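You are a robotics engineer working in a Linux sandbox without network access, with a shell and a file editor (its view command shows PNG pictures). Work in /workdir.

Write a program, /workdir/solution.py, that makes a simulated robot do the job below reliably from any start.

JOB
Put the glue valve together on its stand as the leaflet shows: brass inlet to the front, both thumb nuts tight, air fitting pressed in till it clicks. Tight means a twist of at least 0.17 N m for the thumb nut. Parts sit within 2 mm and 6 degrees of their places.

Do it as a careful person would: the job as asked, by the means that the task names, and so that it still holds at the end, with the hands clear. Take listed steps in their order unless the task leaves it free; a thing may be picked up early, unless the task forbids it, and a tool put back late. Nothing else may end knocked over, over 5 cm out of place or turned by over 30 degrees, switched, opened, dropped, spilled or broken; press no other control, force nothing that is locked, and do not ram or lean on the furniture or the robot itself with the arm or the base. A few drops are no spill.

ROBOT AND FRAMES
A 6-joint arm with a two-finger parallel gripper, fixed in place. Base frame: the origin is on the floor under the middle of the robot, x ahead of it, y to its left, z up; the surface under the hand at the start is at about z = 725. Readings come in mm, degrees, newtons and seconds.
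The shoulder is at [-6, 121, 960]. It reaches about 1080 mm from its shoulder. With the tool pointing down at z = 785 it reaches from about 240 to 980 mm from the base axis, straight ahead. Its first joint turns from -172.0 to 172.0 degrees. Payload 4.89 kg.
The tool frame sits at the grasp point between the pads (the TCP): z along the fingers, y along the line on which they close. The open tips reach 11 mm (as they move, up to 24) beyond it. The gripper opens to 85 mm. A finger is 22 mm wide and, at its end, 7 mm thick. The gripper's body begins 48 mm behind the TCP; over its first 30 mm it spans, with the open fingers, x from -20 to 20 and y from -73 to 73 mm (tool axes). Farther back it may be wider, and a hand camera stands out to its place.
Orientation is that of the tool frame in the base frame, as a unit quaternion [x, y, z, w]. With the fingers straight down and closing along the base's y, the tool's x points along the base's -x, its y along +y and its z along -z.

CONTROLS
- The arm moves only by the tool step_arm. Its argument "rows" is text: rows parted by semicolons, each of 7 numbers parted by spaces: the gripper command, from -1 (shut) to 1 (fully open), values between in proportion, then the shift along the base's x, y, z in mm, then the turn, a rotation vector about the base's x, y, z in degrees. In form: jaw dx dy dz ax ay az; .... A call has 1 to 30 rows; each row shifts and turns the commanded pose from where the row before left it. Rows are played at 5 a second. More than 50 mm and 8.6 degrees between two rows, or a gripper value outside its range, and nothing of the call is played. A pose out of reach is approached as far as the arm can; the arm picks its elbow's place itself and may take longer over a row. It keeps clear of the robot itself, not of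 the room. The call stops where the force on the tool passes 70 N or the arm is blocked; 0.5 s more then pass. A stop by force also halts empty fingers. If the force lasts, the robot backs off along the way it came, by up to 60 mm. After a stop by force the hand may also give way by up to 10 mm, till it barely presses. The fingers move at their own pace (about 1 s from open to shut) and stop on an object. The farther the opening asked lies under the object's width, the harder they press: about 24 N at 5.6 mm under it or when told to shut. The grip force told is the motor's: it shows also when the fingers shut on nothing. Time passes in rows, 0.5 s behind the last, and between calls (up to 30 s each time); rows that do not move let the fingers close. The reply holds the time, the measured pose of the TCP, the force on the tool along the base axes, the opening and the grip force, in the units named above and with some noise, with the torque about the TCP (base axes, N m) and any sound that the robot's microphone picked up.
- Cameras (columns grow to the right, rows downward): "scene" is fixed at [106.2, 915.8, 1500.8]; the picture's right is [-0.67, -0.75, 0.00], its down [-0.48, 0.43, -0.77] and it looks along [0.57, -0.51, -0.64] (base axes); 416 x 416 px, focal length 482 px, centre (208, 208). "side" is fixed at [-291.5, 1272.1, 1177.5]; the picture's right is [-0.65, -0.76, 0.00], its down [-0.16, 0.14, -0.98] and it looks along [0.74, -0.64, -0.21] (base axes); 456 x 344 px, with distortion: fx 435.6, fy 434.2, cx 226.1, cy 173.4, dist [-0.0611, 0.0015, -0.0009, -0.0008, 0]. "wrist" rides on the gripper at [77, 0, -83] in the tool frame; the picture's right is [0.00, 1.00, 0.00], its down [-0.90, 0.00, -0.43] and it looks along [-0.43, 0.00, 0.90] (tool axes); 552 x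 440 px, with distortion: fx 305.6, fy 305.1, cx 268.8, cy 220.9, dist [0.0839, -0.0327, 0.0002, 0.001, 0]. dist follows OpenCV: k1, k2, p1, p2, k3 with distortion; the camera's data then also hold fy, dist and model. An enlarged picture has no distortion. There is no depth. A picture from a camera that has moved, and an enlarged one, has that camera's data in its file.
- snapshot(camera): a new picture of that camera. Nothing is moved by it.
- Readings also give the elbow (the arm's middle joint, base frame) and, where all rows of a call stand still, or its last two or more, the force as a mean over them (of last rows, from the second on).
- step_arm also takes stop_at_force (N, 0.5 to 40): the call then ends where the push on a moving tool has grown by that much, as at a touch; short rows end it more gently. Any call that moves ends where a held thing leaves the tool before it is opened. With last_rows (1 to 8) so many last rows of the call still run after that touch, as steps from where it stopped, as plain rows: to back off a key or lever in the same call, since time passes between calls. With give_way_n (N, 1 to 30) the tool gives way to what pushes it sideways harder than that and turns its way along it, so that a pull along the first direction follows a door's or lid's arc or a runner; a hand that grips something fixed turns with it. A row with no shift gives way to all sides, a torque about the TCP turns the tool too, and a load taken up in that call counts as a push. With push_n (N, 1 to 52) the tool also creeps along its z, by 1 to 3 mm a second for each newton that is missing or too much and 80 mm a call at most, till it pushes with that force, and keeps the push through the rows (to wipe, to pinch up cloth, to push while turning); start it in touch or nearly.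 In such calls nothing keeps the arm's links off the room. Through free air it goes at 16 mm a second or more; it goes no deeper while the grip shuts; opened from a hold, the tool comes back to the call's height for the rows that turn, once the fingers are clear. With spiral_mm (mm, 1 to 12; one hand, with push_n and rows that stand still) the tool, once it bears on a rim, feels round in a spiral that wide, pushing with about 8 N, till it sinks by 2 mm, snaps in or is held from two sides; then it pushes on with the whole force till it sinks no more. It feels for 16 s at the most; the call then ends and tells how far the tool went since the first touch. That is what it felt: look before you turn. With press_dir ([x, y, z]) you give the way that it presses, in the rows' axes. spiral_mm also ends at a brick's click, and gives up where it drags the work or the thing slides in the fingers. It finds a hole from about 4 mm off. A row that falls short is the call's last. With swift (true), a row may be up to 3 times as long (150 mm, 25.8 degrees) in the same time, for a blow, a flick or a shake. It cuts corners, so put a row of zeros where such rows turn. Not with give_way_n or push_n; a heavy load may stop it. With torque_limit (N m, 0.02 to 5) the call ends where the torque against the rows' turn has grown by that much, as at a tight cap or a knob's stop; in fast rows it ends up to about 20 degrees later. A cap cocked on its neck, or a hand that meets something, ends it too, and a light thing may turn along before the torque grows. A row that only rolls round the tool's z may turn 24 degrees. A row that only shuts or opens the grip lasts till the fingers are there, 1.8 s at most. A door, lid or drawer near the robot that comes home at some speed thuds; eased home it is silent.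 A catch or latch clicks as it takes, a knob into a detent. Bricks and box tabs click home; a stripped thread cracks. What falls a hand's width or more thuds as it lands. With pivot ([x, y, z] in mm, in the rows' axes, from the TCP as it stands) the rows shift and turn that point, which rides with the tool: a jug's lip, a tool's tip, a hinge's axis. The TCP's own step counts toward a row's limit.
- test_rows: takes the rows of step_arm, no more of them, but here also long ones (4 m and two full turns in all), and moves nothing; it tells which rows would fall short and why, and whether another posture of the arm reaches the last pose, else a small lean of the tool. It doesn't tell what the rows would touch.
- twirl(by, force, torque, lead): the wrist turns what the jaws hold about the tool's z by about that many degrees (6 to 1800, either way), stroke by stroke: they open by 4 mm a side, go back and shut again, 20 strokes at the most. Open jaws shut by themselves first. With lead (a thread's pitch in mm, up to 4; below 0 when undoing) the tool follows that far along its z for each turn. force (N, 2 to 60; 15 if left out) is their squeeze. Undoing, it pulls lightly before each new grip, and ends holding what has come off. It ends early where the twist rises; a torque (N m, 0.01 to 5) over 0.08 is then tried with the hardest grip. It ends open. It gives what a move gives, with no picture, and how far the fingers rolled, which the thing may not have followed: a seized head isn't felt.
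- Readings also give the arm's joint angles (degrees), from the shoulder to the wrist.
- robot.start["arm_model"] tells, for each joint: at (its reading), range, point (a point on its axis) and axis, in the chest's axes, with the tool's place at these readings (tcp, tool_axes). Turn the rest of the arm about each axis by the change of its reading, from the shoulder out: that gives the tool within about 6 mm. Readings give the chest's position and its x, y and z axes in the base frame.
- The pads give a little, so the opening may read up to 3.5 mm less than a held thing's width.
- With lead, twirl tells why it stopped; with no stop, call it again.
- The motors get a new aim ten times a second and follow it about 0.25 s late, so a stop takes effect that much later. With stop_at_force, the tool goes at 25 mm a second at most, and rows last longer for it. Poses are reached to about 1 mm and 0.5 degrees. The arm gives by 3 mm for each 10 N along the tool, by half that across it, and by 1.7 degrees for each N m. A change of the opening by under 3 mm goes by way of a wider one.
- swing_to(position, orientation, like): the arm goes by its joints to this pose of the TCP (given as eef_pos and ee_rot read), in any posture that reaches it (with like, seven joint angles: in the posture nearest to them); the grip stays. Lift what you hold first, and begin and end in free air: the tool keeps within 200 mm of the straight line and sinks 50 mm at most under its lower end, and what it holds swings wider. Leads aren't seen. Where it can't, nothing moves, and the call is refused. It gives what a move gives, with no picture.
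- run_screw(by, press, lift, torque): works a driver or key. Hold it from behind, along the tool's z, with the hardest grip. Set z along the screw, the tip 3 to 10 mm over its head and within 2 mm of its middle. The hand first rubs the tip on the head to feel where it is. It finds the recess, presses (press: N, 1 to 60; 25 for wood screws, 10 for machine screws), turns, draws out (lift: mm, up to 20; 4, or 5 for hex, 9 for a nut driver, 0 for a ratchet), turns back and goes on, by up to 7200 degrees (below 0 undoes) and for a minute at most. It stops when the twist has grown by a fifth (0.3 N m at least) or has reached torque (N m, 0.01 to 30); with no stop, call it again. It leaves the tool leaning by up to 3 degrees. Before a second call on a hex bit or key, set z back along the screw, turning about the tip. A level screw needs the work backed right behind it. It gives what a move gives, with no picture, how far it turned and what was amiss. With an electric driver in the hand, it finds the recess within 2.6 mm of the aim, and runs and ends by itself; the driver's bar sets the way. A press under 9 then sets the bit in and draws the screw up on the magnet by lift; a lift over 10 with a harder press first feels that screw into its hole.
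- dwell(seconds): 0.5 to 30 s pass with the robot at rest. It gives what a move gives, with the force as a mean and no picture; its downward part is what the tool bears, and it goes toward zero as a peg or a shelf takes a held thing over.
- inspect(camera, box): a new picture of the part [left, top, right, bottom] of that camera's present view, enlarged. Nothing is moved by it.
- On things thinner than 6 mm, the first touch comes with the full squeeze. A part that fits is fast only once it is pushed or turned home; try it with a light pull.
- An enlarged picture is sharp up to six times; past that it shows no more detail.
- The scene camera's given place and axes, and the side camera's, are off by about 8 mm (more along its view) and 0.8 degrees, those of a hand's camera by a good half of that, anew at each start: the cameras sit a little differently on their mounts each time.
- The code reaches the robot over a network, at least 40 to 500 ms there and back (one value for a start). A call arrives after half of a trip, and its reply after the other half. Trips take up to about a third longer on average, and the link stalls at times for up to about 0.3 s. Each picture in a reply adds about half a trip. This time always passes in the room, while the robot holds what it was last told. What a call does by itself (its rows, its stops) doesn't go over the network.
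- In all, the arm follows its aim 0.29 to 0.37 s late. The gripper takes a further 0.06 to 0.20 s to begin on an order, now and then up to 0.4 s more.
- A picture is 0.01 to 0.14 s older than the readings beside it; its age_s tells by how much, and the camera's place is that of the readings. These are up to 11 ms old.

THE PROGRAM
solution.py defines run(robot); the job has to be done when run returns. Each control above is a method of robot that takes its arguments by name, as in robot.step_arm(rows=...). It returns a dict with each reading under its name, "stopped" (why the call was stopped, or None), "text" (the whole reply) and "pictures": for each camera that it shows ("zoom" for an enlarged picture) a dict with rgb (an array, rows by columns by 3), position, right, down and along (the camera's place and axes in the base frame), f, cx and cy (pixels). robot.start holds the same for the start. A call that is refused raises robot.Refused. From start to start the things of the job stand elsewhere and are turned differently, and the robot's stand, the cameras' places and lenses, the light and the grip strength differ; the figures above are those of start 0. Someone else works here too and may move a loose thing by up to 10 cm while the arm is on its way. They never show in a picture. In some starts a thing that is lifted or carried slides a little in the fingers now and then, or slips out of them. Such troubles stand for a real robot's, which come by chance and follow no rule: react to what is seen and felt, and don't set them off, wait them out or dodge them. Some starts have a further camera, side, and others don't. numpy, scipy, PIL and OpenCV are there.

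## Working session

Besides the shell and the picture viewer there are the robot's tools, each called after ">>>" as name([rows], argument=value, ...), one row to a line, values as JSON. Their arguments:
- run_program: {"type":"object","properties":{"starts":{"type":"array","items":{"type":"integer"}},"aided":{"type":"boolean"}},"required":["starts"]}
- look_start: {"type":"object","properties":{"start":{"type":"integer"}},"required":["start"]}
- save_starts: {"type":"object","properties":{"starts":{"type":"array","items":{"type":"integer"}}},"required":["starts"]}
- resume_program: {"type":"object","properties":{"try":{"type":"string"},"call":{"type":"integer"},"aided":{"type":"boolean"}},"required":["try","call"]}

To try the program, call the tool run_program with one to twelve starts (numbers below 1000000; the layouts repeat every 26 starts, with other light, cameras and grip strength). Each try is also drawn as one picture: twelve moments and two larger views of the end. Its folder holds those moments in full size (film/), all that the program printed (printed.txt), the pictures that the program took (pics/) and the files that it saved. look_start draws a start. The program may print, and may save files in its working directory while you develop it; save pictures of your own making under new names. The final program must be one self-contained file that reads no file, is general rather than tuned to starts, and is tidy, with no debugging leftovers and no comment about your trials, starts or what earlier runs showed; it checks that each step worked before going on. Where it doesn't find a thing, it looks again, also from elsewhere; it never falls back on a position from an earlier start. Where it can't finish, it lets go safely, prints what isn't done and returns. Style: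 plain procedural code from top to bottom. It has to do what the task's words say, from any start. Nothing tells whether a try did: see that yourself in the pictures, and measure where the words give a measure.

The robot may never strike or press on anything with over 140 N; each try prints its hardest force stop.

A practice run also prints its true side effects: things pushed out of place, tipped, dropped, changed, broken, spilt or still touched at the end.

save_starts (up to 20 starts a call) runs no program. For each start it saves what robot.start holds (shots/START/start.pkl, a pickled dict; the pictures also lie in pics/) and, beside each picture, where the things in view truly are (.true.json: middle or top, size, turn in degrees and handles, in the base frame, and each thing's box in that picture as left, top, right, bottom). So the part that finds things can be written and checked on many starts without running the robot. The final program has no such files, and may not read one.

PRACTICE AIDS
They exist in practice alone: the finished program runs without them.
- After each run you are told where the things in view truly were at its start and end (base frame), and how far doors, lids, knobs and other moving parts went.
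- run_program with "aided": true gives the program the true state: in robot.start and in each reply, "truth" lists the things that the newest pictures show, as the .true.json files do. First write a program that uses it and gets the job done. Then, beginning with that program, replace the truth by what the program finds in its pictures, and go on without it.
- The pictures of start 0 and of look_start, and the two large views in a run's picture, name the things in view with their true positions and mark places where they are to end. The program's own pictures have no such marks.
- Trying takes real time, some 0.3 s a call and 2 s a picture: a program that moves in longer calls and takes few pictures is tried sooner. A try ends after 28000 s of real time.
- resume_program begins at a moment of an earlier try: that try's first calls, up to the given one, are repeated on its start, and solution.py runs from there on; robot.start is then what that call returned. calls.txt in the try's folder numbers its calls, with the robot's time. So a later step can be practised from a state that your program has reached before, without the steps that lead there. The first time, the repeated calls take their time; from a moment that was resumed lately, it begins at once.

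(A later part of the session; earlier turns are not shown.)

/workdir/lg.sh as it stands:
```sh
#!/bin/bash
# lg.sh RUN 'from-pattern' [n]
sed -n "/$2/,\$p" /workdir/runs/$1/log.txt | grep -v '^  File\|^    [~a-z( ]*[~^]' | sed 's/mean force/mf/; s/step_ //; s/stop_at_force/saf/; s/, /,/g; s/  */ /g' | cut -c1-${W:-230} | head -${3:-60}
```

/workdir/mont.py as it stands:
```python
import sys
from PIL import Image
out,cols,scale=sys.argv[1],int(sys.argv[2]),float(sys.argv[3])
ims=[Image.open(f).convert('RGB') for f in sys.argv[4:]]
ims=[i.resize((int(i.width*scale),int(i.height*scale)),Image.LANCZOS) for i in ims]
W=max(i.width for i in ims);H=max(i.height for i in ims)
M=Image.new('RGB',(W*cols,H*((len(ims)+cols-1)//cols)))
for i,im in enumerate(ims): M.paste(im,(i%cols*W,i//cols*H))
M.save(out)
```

```bash
cd /workdir && cat > ov.sh <<'E'
#!/bin/bash
# ov.sh RUN 'pattern of the following/own line' cols scale : montage of overlays
cd /workdir; fs=""
for r in $1; do fs="$fs $(grep -h -B1 -E "$2" runs/$r/log.txt | grep -o ' o[0-9][0-9]* ' | tr -d ' o' | xargs -r printf "runs/$r/o%03d.jpg ")"; done
python3 mont.py pics/a.png ${3:-5} ${4:-1} $(echo $fs | tr ' ' '\n' | head -${5:-20})
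E
chmod +x ov.sh; ./lg.sh 018_start6 '> pick_up' 400 | grep -v '^ #[0-9]* [0-9]*x d[^{]*$\|refine' | cut -c1-150 | head -70; ./ov.sh 018_start6 'measure \(' 4
```

```text
> pick_up (cylinder cover) #53 cpu0
 measure (cylinder cover) = True
 best_grasp (cylinder cover) = grasp[535.7 297.8 744.6 | z37.9 x0.0 y144.9] w74.0 gap85 direct=False cost59 spare491
 last_look (cylinder cover) = [-0.4 0.0 -0.0 | z-0.0 x0.0 y0.0]
 #63 12x d[ 0.1 0.5 -44.4] {'saf': 5} -> [535.5,297.7,744.1] F[-0.1,0.1,-0.1] T[0.01,-0.05,-0.01] gap85.4 g0.1 
> lay_down () #65 cpu1
 best_grasp (cylinder cover) = grasp[495.5 284.3 771.5 | z30.0 x-0.0 y180.0] w10.0 gap26.0 direct=False cost50 spare409
 best_grasp (cylinder cover) = grasp[495.5 284.3 771.5 | z30.0 x0.0 y180.0] w10.0 gap26.0 direct=False cost50 spare409
 best_grasp (cylinder cover) = grasp[495.5 284.3 771.5 | z60.0 x-0.0 y180.0] w10.0 gap26.0 direct=False cost50 spare409
 best_grasp (cylinder cover) = grasp[495.5 284.3 771.5 | z-0.0 x0.0 y180.0] w10.0 gap26.0 direct=False cost50 spare409
 best_grasp (cylinder cover) = grasp[495.5 284.3 761.6 | z-0.0 x0.0 y180.0] w74.0 gap85 direct=False cost50 spare410
 best_grasp (cylinder cover) = grasp[495.5 284.3 761.6 | z60.0 x0.0 y180.0] w74.0 gap85 direct=False cost50 spare410
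 best_grasp (cylinder cover) = grasp[514.2 253.2 771.5 | z-30.0 x0.0 y180.0] w10.0 gap26.0 direct=False cost50 spare409
 best_grasp (cylinder cover) = grasp[514.2 253.2 771.5 | z30.0 x-0.0 y180.0] w10.0 gap26.0 direct=False cost50 spare409
 best_grasp (cylinder cover) = grasp[514.2 253.2 761.6 | z-30.0 x0.0 y180.0] w74.0 gap85 direct=False cost50 spare410
 best_grasp (cylinder cover) = grasp[514.2 253.2 771.5 | z-0.0 x0.0 y180.0] w10.0 gap26.0 direct=False cost50 spare409
 best_grasp (cylinder cover) = grasp[514.2 253.2 771.5 | z-30.0 x0.0 y180.0] w10.0 gap26.0 direct=False cost50 spare409
 best_grasp (cylinder cover) = grasp[514.2 253.2 761.6 | z30.0 x0.0 y180.0] w74.0 gap85 direct=False cost50 spare410
 best_grasp (cylinder cover) = grasp[462.0 262.4 771.5 | z-0.0 x0.0 y180.0] w10.0 gap26.0 direct=False cost50 spare450
 best_grasp (cylinder cover) = grasp[462.0 262.4 771.5 | z60.0 x0.0 y180.0] w10.0 gap26.0 direct=False cost50 spare450
 best_grasp (cylinder cover) = grasp[462.0 262.4 771.5 | z30.0 x-0.0 y180.0] w10.0 gap26.0 direct=False cost50 spare450
 best_grasp (cylinder cover) = grasp[462.0 262.4 771.5 | z30.0 x0.0 y180.0] w10.0 gap26.0 direct=False cost50 spare450
 best_grasp (cylinder cover) = grasp[462.0 262.4 771.5 | z60.0 x-0.0 y180.0] w10.0 gap26.0 direct=False cost50 spare450
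 best_grasp (cylinder cover) = grasp[462.0 262.4 771.5 | z-0.0 x0.0 y180.0] w10.0 gap26.0 direct=False cost50 spare450
 best_grasp (cylinder cover) = grasp[462.0 262.4 761.6 | z-0.0 x0.0 y180.0] w74.0 gap85 direct=False cost50 spare451
 best_grasp (cylinder cover) = grasp[479.3 233.7 771.5 | z-30.0 x0.0 y180.0] w10.0 gap26.0 direct=False cost50 spare450
 best_grasp (cylinder cover) = grasp[479.3 233.7 771.5 | z-0.0 x0.0 y180.0] w10.0 gap26.0 direct=False cost50 spare450
 best_grasp (cylinder cover) = grasp[479.3 233.7 771.5 | z30.0 x-0.0 y180.0] w10.0 gap26.0 direct=False cost50 spare450
 best_grasp (cylinder cover) = grasp[479.3 233.7 771.5 | z30.0 x0.0 y180.0] w10.0 gap26.0 direct=False cost50 spare450
 best_grasp (cylinder cover) = grasp[479.3 233.7 761.6 | z-30.0 x0.0 y180.0] w74.0 gap85 direct=False cost50 spare451
 best_grasp (cylinder cover) = grasp[479.3 233.7 771.5 | z-0.0 x0.0 y180.0] w10.0 gap26.0 direct=False cost50 spare450
 best_grasp (cylinder cover) = grasp[442.7 289.8 771.5 | z-0.0 x0.0 y180.0] w10.0 gap26.0 direct=False cost50 spare450
 best_grasp (cylinder cover) = grasp[442.7 289.8 771.5 | z60.0 x0.0 y180.0] w10.0 gap26.0 direct=False cost50 spare450
 best_grasp (cylinder cover) = grasp[442.7 289.8 771.5 | z30.0 x-0.0 y180.0] w10.0 gap26.0 direct=False cost50 spare450
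 best_grasp (cylinder cover) = grasp[442.7 289.8 771.5 | z30.0 x0.0 y180.0] w10.0 gap26.0 direct=False cost50 spare450
 best_grasp (cylinder cover) = grasp[442.7 289.8 771.5 | z60.0 x-0.0 y180.0] w10.0 gap26.0 direct=False cost50 spare450
 best_grasp (cylinder cover) = grasp[442.7 289.8 771.5 | z-0.0 x0.0 y180.0] w10.0 gap26.0 direct=False cost50 spare450
 best_grasp (cylinder cover) = grasp[442.7 289.8 761.6 | z-0.0 x0.0 y180.0] w74.0 gap85 direct=False cost50 spare451
 best_grasp (cylinder cover) = grasp[494.6 203.9 771.5 | z-30.0 x0.0 y180.0] w10.0 gap26.0 direct=False cost50 spare450
 best_grasp (cylinder cover) = grasp[494.6 203.9 771.5 | z-0.0 x0.0 y180.0] w10.0 gap26.0 direct=False cost50 spare450
 best_grasp (cylinder cover) = grasp[494.6 203.9 771.5 | z30.0 x-0.0 y180.0] w10.0 gap26.0 direct=False cost50 spare450
 best_grasp (cylinder cover) = grasp[494.6 203.9 771.5 | z30.0 x0.0 y180.0] w10.0 gap26.0 direct=False cost50 spare450
 best_grasp (cylinder cover) = grasp[494.6 203.9 761.6 | z-30.0 x0.0 y180.0] w74.0 gap85 direct=False cost50 spare451
 best_grasp (cylinder cover) = grasp[494.6 203.9 771.5 | z-0.0 x0.0 y180.0] w10.0 gap26.0 direct=False cost50 spare450
 best_grasp (cylinder cover) = grasp[421.6 315.8 771.5 | z-0.0 x0.0 y180.0] w10.0 gap26.0 direct=False cost50 spare450
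 best_grasp (cylinder cover) = grasp[421.6 315.8 771.5 | z60.0 x0.0 y180.0] w10.0 gap26.0 direct=False cost50 spare450
 best_grasp (cylinder cover) = grasp[421.6 315.8 771.5 | z30.0 x-0.0 y180.0] w10.0 gap26.0 direct=False cost50 spare450
 best_grasp (cylinder cover) = grasp[421.6 315.8 771.5 | z30.0 x0.0 y180.0] w10.0 gap26.0 direct=False cost50 spare450
 best_grasp (cylinder cover) = grasp[421.6 315.8 771.5 | z60.0 x-0.0 y180.0] w10.0 gap26.0 direct=False cost50 spare450
 best_grasp (cylinder cover) = grasp[421.6 315.8 771.5 | z-0.0 x0.0 y180.0] w10.0 gap26.0 direct=False cost50 spare450
 best_grasp (cylinder cover) = grasp[421.6 315.8 761.6 | z-0.0 x0.0 y180.0] w74.0 gap85 direct=False cost50 spare451
 best_grasp (cylinder cover) = grasp[507.7 173.1 771.5 | z-0.0 x0.0 y180.0] w10.0 gap26.0 direct=False cost50 spare450
 best_grasp (cylinder cover) = grasp[507.7 173.1 771.5 | z30.0 x-0.0 y180.0] w10.0 gap26.0 direct=False cost50 spare450
 best_grasp (cylinder cover) = grasp[507.7 173.1 771.5 | z30.0 x0.0 y180.0] w10.0 gap26.0 direct=False cost50 spare450
 best_grasp (cylinder cover) = grasp[507.7 173.1 761.6 | z-30.0 x0.0 y180.0] w74.0 gap85 direct=False cost50 spare451
 best_grasp (cylinder cover) = grasp[507.7 173.1 771.5 | z-0.0 x0.0 y180.0] w10.0 gap26.0 direct=False cost50 spare450
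 best_grasp (cylinder cover) = grasp[530.8 220.9 771.5 | z-0.0 x0.0 y180.0] w10.0 gap26.0 direct=False cost50 spare409
 best_grasp (cylinder cover) = grasp[530.8 220.9 771.5 | z30.0 x-0.0 y180.0] w10.0 gap26.0 direct=False cost50 spare409
 best_grasp (cylinder cover) = grasp[530.8 220.9 761.6 | z-30.0 x0.0 y180.0] w74.0 gap85 direct=False cost50 spare410
 best_grasp (cylinder cover) = grasp[530.8 220.9 771.5 | z-0.0 x0.0 y180.0] w10.0 gap26.0 direct=False cost50 spare409
 best_grasp (cylinder cover) = grasp[530.8 220.9 771.5 | z-30.0 x0.0 y180.0] w10.0 gap26.0 direct=False cost50 spare409
 best_grasp (cylinder cover) = grasp[398.7 340.3 761.6 | z-0.0 x0.0 y180.0] w74.0 gap85 direct=False cost50 spare451
 best_grasp (cylinder cover) = grasp[398.7 340.3 771.5 | z-0.0 x0.0 y180.0] w10.0 gap26.0 direct=False cost50 spare450
 best_grasp (cylinder cover) = grasp[398.7 340.3 771.5 | z60.0 x0.0 y180.0] w10.0 gap26.0 direct=False cost50 spare450
 best_grasp (cylinder cover) = grasp[398.7 340.3 771.5 | z30.0 x-0.0 y180.0] w10.0 gap26.0 direct=False cost50 spare450
 best_grasp (cylinder cover) = grasp[398.7 340.3 771.5 | z30.0 x0.0 y180.0] w10.0 gap26.0 direct=False cost50 spare450
 best_grasp (cylinder cover) = grasp[398.7 340.3 771.5 | z60.0 x-0.0 y180.0] w10.0 gap26.0 direct=False cost50 spare450
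 best_grasp (cylinder cover) = grasp[398.7 340.3 761.6 | z-0.0 x0.0 y180.0] w74.0 gap85 direct=False cost50 spare451
 best_grasp (cylinder cover) = grasp[374.1 363.1 761.6 | z60.0 x0.0 y180.0] w74.0 gap85 direct=False cost50 spare451
 best_grasp (cylinder cover) = grasp[374.1 363.1 771.5 | z-0.0 x0.0 y180.0] w10.0 gap26.0 direct=False cost50 spare450
```

View /workdir/pics/a.png

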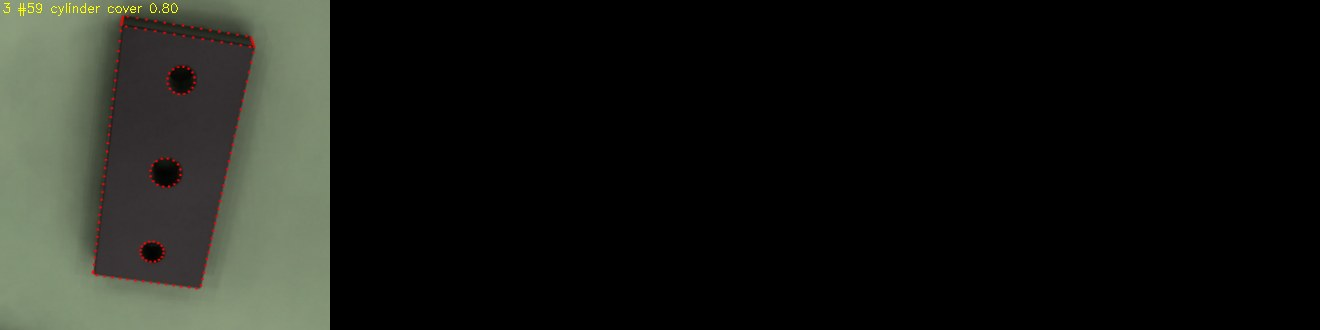

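```bash
cd /workdir && ls && cat build.sh && cat src/1_shapes.py && cat src/2_vision.py
```

```text
build.sh
dev
lg.sh
mont.py
ov.sh
pics
runs
shots
show_starts.py
solution.py
src
start0
trials
#!/bin/bash
# build.sh [debug [trial.py]]
cd /workdir; cat src/[0-9]*.py > solution.py
[ -n "$1" ] && cat src/debug.py >> solution.py
[ -n "$2" ] && cat $2 >> solution.py
python3 -c "compile(open('solution.py').read(),'s','exec')"; wc -l solution.py
"""Put the glue valve together on its stand.

The hand camera surveys the bench and is calibrated on the stand. Each part is then
found by fitting its edges in pictures, gripped, measured again in the fingers, set in
its place by feel and checked. Lengths are in mm, angles in degrees, poses are 4 x 4.
"""
from itertools import product
from types import SimpleNamespace

import cv2
import numpy as np
from numpy.linalg import inv, norm
from scipy.optimize import least_squares
from scipy.spatial import KDTree
from scipy.spatial.transform import Rotation


class Setback(Exception):
    """A step did not work."""


arm = SimpleNamespace()     # the robot, its last readings and what it holds
camera = SimpleNamespace()  # the hand camera's lens, mount and colours
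bench = SimpleNamespace()   # the bench's height and where the things on it were last seen


# ---------------------------------------------------------------- poses

def frame(at=(0, 0, 0), yaw=0, pitch=0, roll=0):
    pose = np.eye(4)
    pose[:3, 3] = at
    if yaw or pitch or roll:
        pose[:3, :3] = Rotation.from_euler('ZYX', [yaw, pitch, roll], degrees=True).as_matrix()
    return pose


def nudge(six):
    """The pose given by a shift and a rotation vector."""
    pose = frame(six[:3])
    pose[:3, :3] = Rotation.from_rotvec(six[3:], degrees=True).as_matrix()
    return pose


def raised(pose, height):
    return frame((0, 0, height)) @ pose


def apply(pose, points):
    return np.asarray(points, float) @ pose[:3, :3].T + pose[:3, 3]


def unit(vectors):
    return vectors / np.maximum(norm(vectors, axis=-1, keepdims=True), 1e-9)


def wrap(angle):
    return (angle + 180) % 360 - 180


def heading(vector):
    return np.degrees(np.arctan2(vector[1], vector[0]))


def lean(vector):
    """The angle between a unit vector and straight up."""
    return np.degrees(np.arccos(np.clip(vector[2], -1, 1)))


def turn_between(first, second):
    return Rotation.from_matrix(second[:3, :3] @ first[:3, :3].T).as_rotvec(degrees=True)


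# ---------------------------------------------------------------- shapes

def box(x, y, z, colour=None, within=np.eye(4)):
    spans = np.array([x, y, z], float)
    return SimpleNamespace(round=False, pose=within @ frame(spans.mean(1)),
                           half=abs(spans[:, 1] - spans[:, 0]) / 2, colour=colour)


def cylinder(radius, z, colour=None, within=np.eye(4)):
    solid = box((-radius, radius), (-radius, radius), z, colour, within)
    solid.round = True
    return solid


def line(start, end, spacing):
    """Points along an edge, each with the edge's direction."""
    count = int(norm(end - start) / spacing) + 1
    points = start + (np.arange(count)[:, None] + .5) / count * (end - start)
    return np.stack([points, np.tile(unit(end - start), (count, 1))], 1)


def circle(centre, radius, spacing):
    angles = np.linspace(0, 2 * np.pi, max(16, int(2 * np.pi * radius / spacing)), endpoint=False)
    out = np.c_[np.cos(angles), np.sin(angles), 0 * angles]
    return np.stack([centre + radius * out, np.cross([0, 0, 1], out)], 1)


def moved_edges(pose, edges):
    return edges @ pose[:3, :3].T + [pose[:3, 3], (0, 0, 0)]


def solid_edges(solid, spacing):
    """A box's edges, or a cage round a cylinder."""
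    if solid.round:
        edges = [circle((0, 0, end * solid.half[2]), solid.half[0], spacing) for end in (-1, 1)]
        edges += [line(a, b, spacing) for a, b in zip(edges[0][::2, 0], edges[1][::2, 0])]
    else:
        corners = np.array(list(product((-1, 1), repeat=3)))
        edges = [line(a * solid.half, b * solid.half, spacing)
                 for a in corners for b in corners if (a != b).sum() == 1 and b.sum() > a.sum()]
    return moved_edges(solid.pose, np.concatenate(edges))


def cage(solids, spacing):
    return np.concatenate([solid_edges(solid, spacing)[:, 0] for solid in solids])


def shape(solids, rings, spacing, repeats=360):
    """Solids, rings (x, y, z, radius) on their faces, and the turn after which it looks alike."""
    edges = [solid_edges(solid, spacing) for solid in solids if not solid.round]
    edges += [circle(ring[:3], ring[3], spacing) for ring in rings]
    hull = cage(solids, 4)
    middle = (hull.min(0) + hull.max(0)) / 2
    return SimpleNamespace(solids=solids, edges=np.concatenate(edges), spacing=spacing, hull=hull,
                           repeats=repeats, middle=middle, radius=norm(hull - middle, axis=1).max())


def plate(height, colour, bore, inlet=()):
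    holes = [(0, y, z, radius) for z in (0, height)
             for y, radius in ((-ROD_Y, 3.55), (0, bore), (ROD_Y, 3.55))]
    return shape([box((-17, 17), (-37, 37), (0, height), colour), *inlet], holes, 2.5,
                 360 if inlet else 180)


def distance(solids, pose, points):
    """How far each point lies outside the solids (below 0: inside)."""
    nearest = np.full(np.shape(points)[:-1], np.inf)
    for solid in solids:
        x, y, z = np.moveaxis(abs(apply(inv(pose @ solid.pose), points)), -1, 0)
        if solid.round:
            over = np.array([np.hypot(x, y) - solid.half[0], z - solid.half[2]])
        else:
            over = np.array([x - solid.half[0], y - solid.half[1], z - solid.half[2]])
        outside = np.sqrt((np.maximum(over, 0) ** 2).sum(0))
        nearest = np.minimum(nearest, outside + np.minimum(over.max(0), 0))
    return nearest


# A part's origin is under its middle as it sits in the valve. The stand's is on the bench,
# midway between its rods. The front is toward -x.
ROD_Y, ROD_TOP = 26, 116
SEAT, CHAMBER, GLAND, NEEDLE, CYLINDER, COVER, FITTING = (
    'seat plate', 'glue chamber', 'gland plate', 'piston needle', 'air cylinder',
    'cylinder cover', 'air fitting')
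NUTS = ('first thumb nut', 'second thumb nut')
PLATES = (SEAT, CHAMBER, GLAND, CYLINDER, COVER)
STAND, HOLDER, LEAFLET = 'stand', 'holder', 'leaflet'
SCREWS = list(product((-33.2, 38.3), (-48.3, 48.3)))
INLET = frame((-17, 0, 10), pitch=-90)
NUT = shape([cylinder(12.5, (5, 16), 'grey'), cylinder(7, (0, 5))],
            [(0, 0, 16, 3.4), (0, 0, 16, 12.5), (0, 0, 5, 12.5), (0, 0, 0, 7), (0, 0, 0, 3.4)], 1.5, 0)
SHAPES = {
    SEAT: plate(10, 'grey', 2.6),
    CHAMBER: plate(20, 'grey', 2.7, [cylinder(6, (0, 5), None, INLET),
                                     cylinder(4.5, (5, 18), 'brass', INLET)]),
    GLAND: plate(10, 'brass', 2.6),
    NEEDLE: shape([cylinder(9.5, (37.5, 51.5)), cylinder(2, (4.5, 36)), cylinder(7.8, (36, 53)),
                   cylinder(.7, (0, 1))],
                  [(0, 0, 36, 8.2), (0, 0, 42.7, 9.55), (0, 0, 45.4, 9.55), (0, 0, 53, 7.8)], 1.2, 0),
    CYLINDER: plate(22, 'blue', 10.3),
    COVER: plate(10, 'black', 4.3),
    NUTS[0]: NUT,
    NUTS[1]: NUT,
    FITTING: shape([cylinder(6.8, (14.7, 32.8), 'blue'), cylinder(7.8, (32.8, 36)),
                    cylinder(7.3, (8.6, 14.7)), cylinder(4, (0, 8.6))],
                   [(0, 0, 36, 3), (0, 0, 36, 7.8), (0, 0, 14.7, 6.85), (0, 0, 8.6, 7.3)], 1.2, 0),
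    STAND: shape([box((-44, 48.8), (-59, 59), (0, 5.3), 'grey'), box((-16.9, 16.9), (-37, 37), (24, 35.3)),
                  box((16.5, 31), (-24.9, 24.9), (5.3, 33.3)),
                  *[cylinder(2.9, (35.3, ROD_TOP - 1), None, frame((0, y, 0))) for y in (-ROD_Y, ROD_Y)],
                  *[cylinder(5, (5.3, 8.3), None, frame((x, y, 0))) for x, y in SCREWS]],
                 [(x, y, 8.3, radius) for x, y in SCREWS for radius in (2, 5)], 4),
    HOLDER: shape([box((-55, 55), (-25, 25), (0, 40), 'grey')], [(-30, 0, 40, 2.8)], 4),
    LEAFLET: shape([box((0, 305), (-215, 215), (-170, 4), None, frame(pitch=-62))], [], 50),
}
# The order of work, and each part's place on the stand.
PLACES = {SEAT: (0, 0, 36), CHAMBER: (0, 0, 46), GLAND: (0, 0, 66), NEEDLE: (0, 0, 40),
          CYLINDER: (0, 0, 76), COVER: (0, 0, 98), NUTS[0]: (0, ROD_Y, 108),
          NUTS[1]: (0, -ROD_Y, 108), FITTING: (0, 0, 99)}
IN_HOLDER = frame((30, 0, 31))


def on_floor(name, pose, spot):
    """A pose shifted so that the thing's middle is over a spot and its lowest point level with it."""
    form = SHAPES[name]
    foot = np.r_[apply(pose, form.middle)[:2], apply(pose, form.hull)[:, 2].min()]
    return frame(spot - foot) @ pose


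def ways_to_lie(name):
    """The ways in which a thing can rest, each with the quarter turns that it is from ready."""
    if name in (NEEDLE, FITTING):
        return [(0, frame(pitch=90)), (1, frame(pitch=180))] + [(0, frame())] * (name == FITTING)
    ways = [(0, frame())]
    if name in PLACES:
        ways += [(1, frame(pitch=90)), (2, frame(pitch=180))]
    return ways


# ---------------------------------------------------------------- pictures

def aimed(picture, pose):
    """The picture as taken from this camera pose."""
    return SimpleNamespace(**{**vars(picture), 'pose': pose, 'eye': pose[:3, 3]})


def mounted(picture):
    return aimed(picture, picture.tool @ camera.mount)


def project(picture, points):
    local = apply(inv(picture.pose), points)
    return local[..., :2] / np.maximum(local[..., 2:], 1) * picture.f + picture.centre


def cast(picture, points, height):
    """Where the camera's rays through the points meet a level plane."""
    rays = points - picture.eye
    return picture.eye + rays * (height - picture.eye[2]) / np.minimum(rays[..., 2:], -1e-3)


def unproject(picture, pixels, height):
    flat = (np.asarray(pixels, float) - picture.centre) / picture.f
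    return cast(picture, apply(picture.pose, np.insert(flat, 2, 1, axis=-1)), height)


def inside(picture, pixels, border=2):
    return ((pixels > border) & (pixels < np.array(picture.rgb.shape[1::-1]) - 1 - border)).all(-1)


def sample(image, pixels):
    return cv2.remap(image, pixels.astype(np.float32), None, cv2.INTER_LINEAR,
                     borderMode=cv2.BORDER_REPLICATE)


def tints(rgb):
    """Greenness, blueness and brightness, on a logarithmic scale."""
    red, green, blue = np.moveaxis(np.log(rgb + 8), -1, 0)
    return np.array([green - (red + blue) / 2, blue - red, green])


def learn_bench_colour(pictures):
    found = np.concatenate([tints(picture.rgb[::4, ::4]).reshape(3, -1) for picture in pictures], 1)
    camera.bench_tints = np.median(found[:, found[0] >= np.percentile(found[0], 50)], axis=1)


def colours(rgb):
    green, blue, light = tints(rgb)
    blue, light = blue - camera.bench_tints[1], light - camera.bench_tints[2]
    plain = abs(blue) < .45
    on_bench = plain & (green > .55 * camera.bench_tints[0])
    return {'bench': on_bench, 'blue': blue >= .45, 'brass': blue <= -.45,
            'black': plain & ~on_bench & (light < -.35), 'grey': plain & ~on_bench & (light > -.45)}


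def edge_field(image):
    """For each pixel the doubled angle of its edge, as a vector of length 0 (flat) to 1."""
    dx, dy = (cv2.Sobel(image, cv2.CV_32F, i, 1 - i, scale=1 / 8) for i in (1, 0))
    xx, yy, xy = (dx * dx).sum(2), (dy * dy).sum(2), (dx * dy).sum(2)
    return np.dstack([yy - xx, -2 * xy]) / (xx + yy + 12)[..., None]


def doubled(directions):
    x, y = unit(directions).T
    return np.c_[x * x - y * y, 2 * x * y]


# ---------------------------------------------------------------- fitting shapes to pictures

def hidden(solids, pose, points, eye, steps=np.geomspace(.5, 80, 12)):
    rays = points[:, None] + unit(eye - points)[:, None] * steps[:, None]
    return distance(solids, pose, rays).min(1) < -.03


def visible_edges(picture, form, pose):
    """The edges and outlines of a shape that the camera sees, in the base frame."""
    edges = [form.edges]
    for solid in form.solids:
        eye = apply(inv(pose @ solid.pose), picture.eye)
        radius, length = solid.half[0], solid.half * (0, 0, 1)
        if solid.round and norm(eye[:2]) > radius + .15 * abs(eye[2]):
            for side in (-1, 1):
                angle = np.arctan2(eye[1], eye[0]) + side * np.arccos(radius / norm(eye[:2]))
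                rim = radius * np.array([np.cos(angle), np.sin(angle), 0])
                edges.append(moved_edges(solid.pose, line(rim - length, rim + length, form.spacing)))
    edges = moved_edges(pose, np.concatenate(edges))
    edges = edges[~hidden(form.solids, pose, edges[:, 0], picture.eye)]
    for solids, place in picture.blinds:
        edges = edges[~hidden(solids, place, edges[:, 0], picture.eye, np.arange(1, 120, 4.))]
    return edges


def search(picture, form, poses, reach, cell, plane=np.eye(4)):
    """Slide each pose in a plane by up to reach; return the score and pose that match best."""
    seen = [moved_edges(inv(plane), visible_edges(picture, form, pose)) for pose in poses]
    if min(map(len, seen)) < 10:
        return 0, poses[0]
    blur = .5 * cell * picture.f / norm(picture.eye - poses[0][:3, 3])
    picture = aimed(picture, inv(plane) @ picture.pose)
    height = np.median(seen[0][:, 0, 2])
    flat = [cast(picture, edges[:, 0], height)[:, :2] for edges in seen]
    low, high = np.concatenate(flat).min(0), np.concatenate(flat).max(0)
    slack = int(reach / cell) + 1
    columns, rows = np.minimum((high - low) / cell + 2, 600).astype(int)
    x, y = np.meshgrid(np.arange(-slack, columns + slack), np.arange(-slack, rows + slack))
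    plan = np.dstack([low[0] + x * cell, low[1] + y * cell, np.full(x.shape, height)])
    field = edge_field(sample(cv2.GaussianBlur(picture.rgb, (0, 0), blur), project(picture, plan)))
    best = 0, poses[0]
    for pose, edges, points in zip(poses, seen, flat):
        ahead = cast(picture, edges[:, 0] + .1 * edges[:, 1], height)[:, :2]
        column, row = np.minimum(np.rint((points - low) / cell), (columns - 1, rows - 1)).astype(int).T
        template = np.zeros((rows, columns, 2), np.float32)
        np.add.at(template, (row, column), doubled(ahead - points) / len(points))
        _, score, _, at = cv2.minMaxLoc(cv2.matchTemplate(field, template, cv2.TM_CCORR))
        if score > best[0]:
            best = score, frame(plane[:3, :2] @ (np.array(at) - slack) * cell) @ pose
    return best


def match_edges(picture, edges, reach):
    """Look across each edge for the picture's own; return pixels, normals (mm/px) and weights."""
    pixels = project(picture, edges[:, 0])
    along = unit(project(picture, edges[:, 0] + .1 * edges[:, 1]) - pixels)
    across = along[:, ::-1] * (-1, 1)
    scale = picture.f / norm(edges[:, 0].mean(0) - picture.eye)
    span = max(reach * scale, 1.5)
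    offsets = np.arange(-int(2 * span) - 3, int(2 * span) + 4) / 2
    track = pixels[:, None] + offsets[:, None] * across[:, None]
    profile = sum(sample(picture.rgb, track + k * along[:, None]) for k in (-1.2, 0, 1.2)) / 3
    slope = norm(profile[:, 4:] - profile[:, :-4], axis=2) / 2
    before, here, after, offsets = slope[:, :-2], slope[:, 1:-1], slope[:, 2:], offsets[3:-3]
    merit = np.sqrt(here) * ((here >= before) & (here > after)) * np.exp(-(offsets / span) ** 2)
    pick = np.arange(len(edges)), merit.argmax(1)
    bend = np.maximum(2 * here - before - after, 1e-6)[pick]
    offset = offsets[pick[1]] + np.clip((after - before)[pick] / bend, -1, 1) / 4
    weight = (merit[pick] > 0) * inside(picture, pixels) * here[pick] ** 2 / (here[pick] ** 2 + 16)
    return pixels + offset[:, None] * across, across / scale, weight


def agreement(picture, form, pose):
    """The share of a shape's edges that the picture shows."""
    edges = visible_edges(picture, form, pose)
    if len(edges) < 10:
        return 0
    pixels = project(picture, edges[:, 0])
    along = project(picture, edges[:, 0] + .1 * edges[:, 1]) - pixels
    found = sample(edge_field(picture.rgb), pixels[None])[0]
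    return ((found * doubled(along)).sum(1) * inside(picture, pixels)).mean()


def refine(pictures, form, pose, freedom, axes=np.eye(4), reaches=(2.5, 2, 1.5, 1, .7, .5)):
    """Pull a pose onto the pictures' edges. freedom: its likely error along and about the axes."""
    pivot = axes.copy()
    pivot[:3, 3] = apply(pose, form.middle)
    local = inv(pivot) @ pose
    change = np.zeros(6)
    for reach in reaches:
        pose = pivot @ nudge(change) @ local
        tries = [pivot @ nudge(change + step) @ local @ inv(pose) for step in .01 * np.eye(6)]
        matches = []
        for picture in pictures:
            edges = visible_edges(picture, form, pose)
            if len(edges) >= 10:
                pixels, across, weight = match_edges(picture, edges, reach)
                misses = [((project(picture, apply(trial, edges[:, 0])) - pixels) * across).sum(1)
                          for trial in (np.eye(4), *tries)]
                matches.append(np.array([weight, *misses]))
        if not matches:
            return 0, pose
        weight, miss, *nudged = np.concatenate(matches, 1)
        slopes = (np.array(nudged) - miss) / .01
        stiffness = (.5 * reach / np.array(freedom)) ** 2
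        step = np.zeros(6)
        for _ in range(5):
            pull = slopes * weight / (1 + ((miss + step @ slopes) / (.3 * reach)) ** 2)
            step = -np.linalg.solve(pull @ slopes.T + np.diag(stiffness), pull @ miss + stiffness * change)
        change += step
    pose = pivot @ nudge(change) @ local
    return np.mean([agreement(picture, form, pose) for picture in pictures]), pose


def right_colour(picture, form, pose):
    spread = np.array(list(product((-.65, -.3, .3, .65), repeat=3)))
    for solid in form.solids:
        if solid.colour:
            points = apply(pose @ solid.pose, spread * solid.half)
            if colours(sample(picture.rgb, project(picture, points)[None]))[solid.colour].mean() < .35:
                return False
    return True


def resting_poses(name, spot, fallen):
    """The poses in which a thing may lie over a spot, in groups that differ by their turn alone."""
    form, groups = SHAPES[name], []
    for _, tipped in ways_to_lie(name)[:None if fallen or name == NEEDLE else 1]:
        on_side = abs(tipped[2, 2]) < .5
        yaws = range(0, 360 if on_side and not form.repeats else max(form.repeats, 1), 5)
        poses = [on_floor(name, frame(yaw=yaw) @ tipped, np.r_[spot[:2], bench.z]) for yaw in yaws]
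        groups += [poses[:36], poses[36:]] if name == CHAMBER else [poses]
    return groups


ON_BENCH = (9, 9, .005, .02, .02, 9)
LEAST_AREA = {SEAT: 1700, CHAMBER: 1700, GLAND: 1700, CYLINDER: 1500, COVER: 1500, NUTS[0]: 300,
              NUTS[1]: 300, NEEDLE: 100, FITTING: 120, STAND: 7000, HOLDER: 4000}


def sightings(picture, names):
    """Try the named things on each patch that stands out from the bench."""
    masks = colours(picture.rgb)
    patches = cv2.morphologyEx((~masks['bench']).astype(np.uint8), cv2.MORPH_CLOSE, np.ones((5, 5)))
    count, labels, stats, _ = cv2.connectedComponentsWithStats(patches)
    found = []
    for label in range(1, count):
        left, top, width, height, _ = stats[label]
        corners = unproject(picture, list(product((left, left + width), (top, top + height))), bench.z + 10)
        spot, extent = corners.mean(0), norm(corners[3] - corners[0]) / 2
        pixel_area = norm(np.cross(corners[3] - corners[0], corners[2] - corners[1])) / 2 / width / height
        if stats[label, 4] * pixel_area > 32000 or extent > 220:
            continue
        for name in names:
            form = SHAPES[name]
            area = masks[form.solids[0].colour or 'grey'][labels == label].sum() * pixel_area
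            if area < LEAST_AREA[name] / (4 if name in bench.fallen else 1):
                continue
            for poses in resting_poses(name, spot, name in bench.fallen):
                cell = np.clip(form.radius / 30, .8, 2)
                score, pose = search(picture, form, poses, max(extent - form.radius / 2, 22), cell)
                if score > .25:
                    score, pose = refine([picture], form, pose, ON_BENCH, reaches=(2.5, 1.5, 1))
                    if right_colour(picture, form, pose):
                        found.append((score, name, pose))
    return found
```

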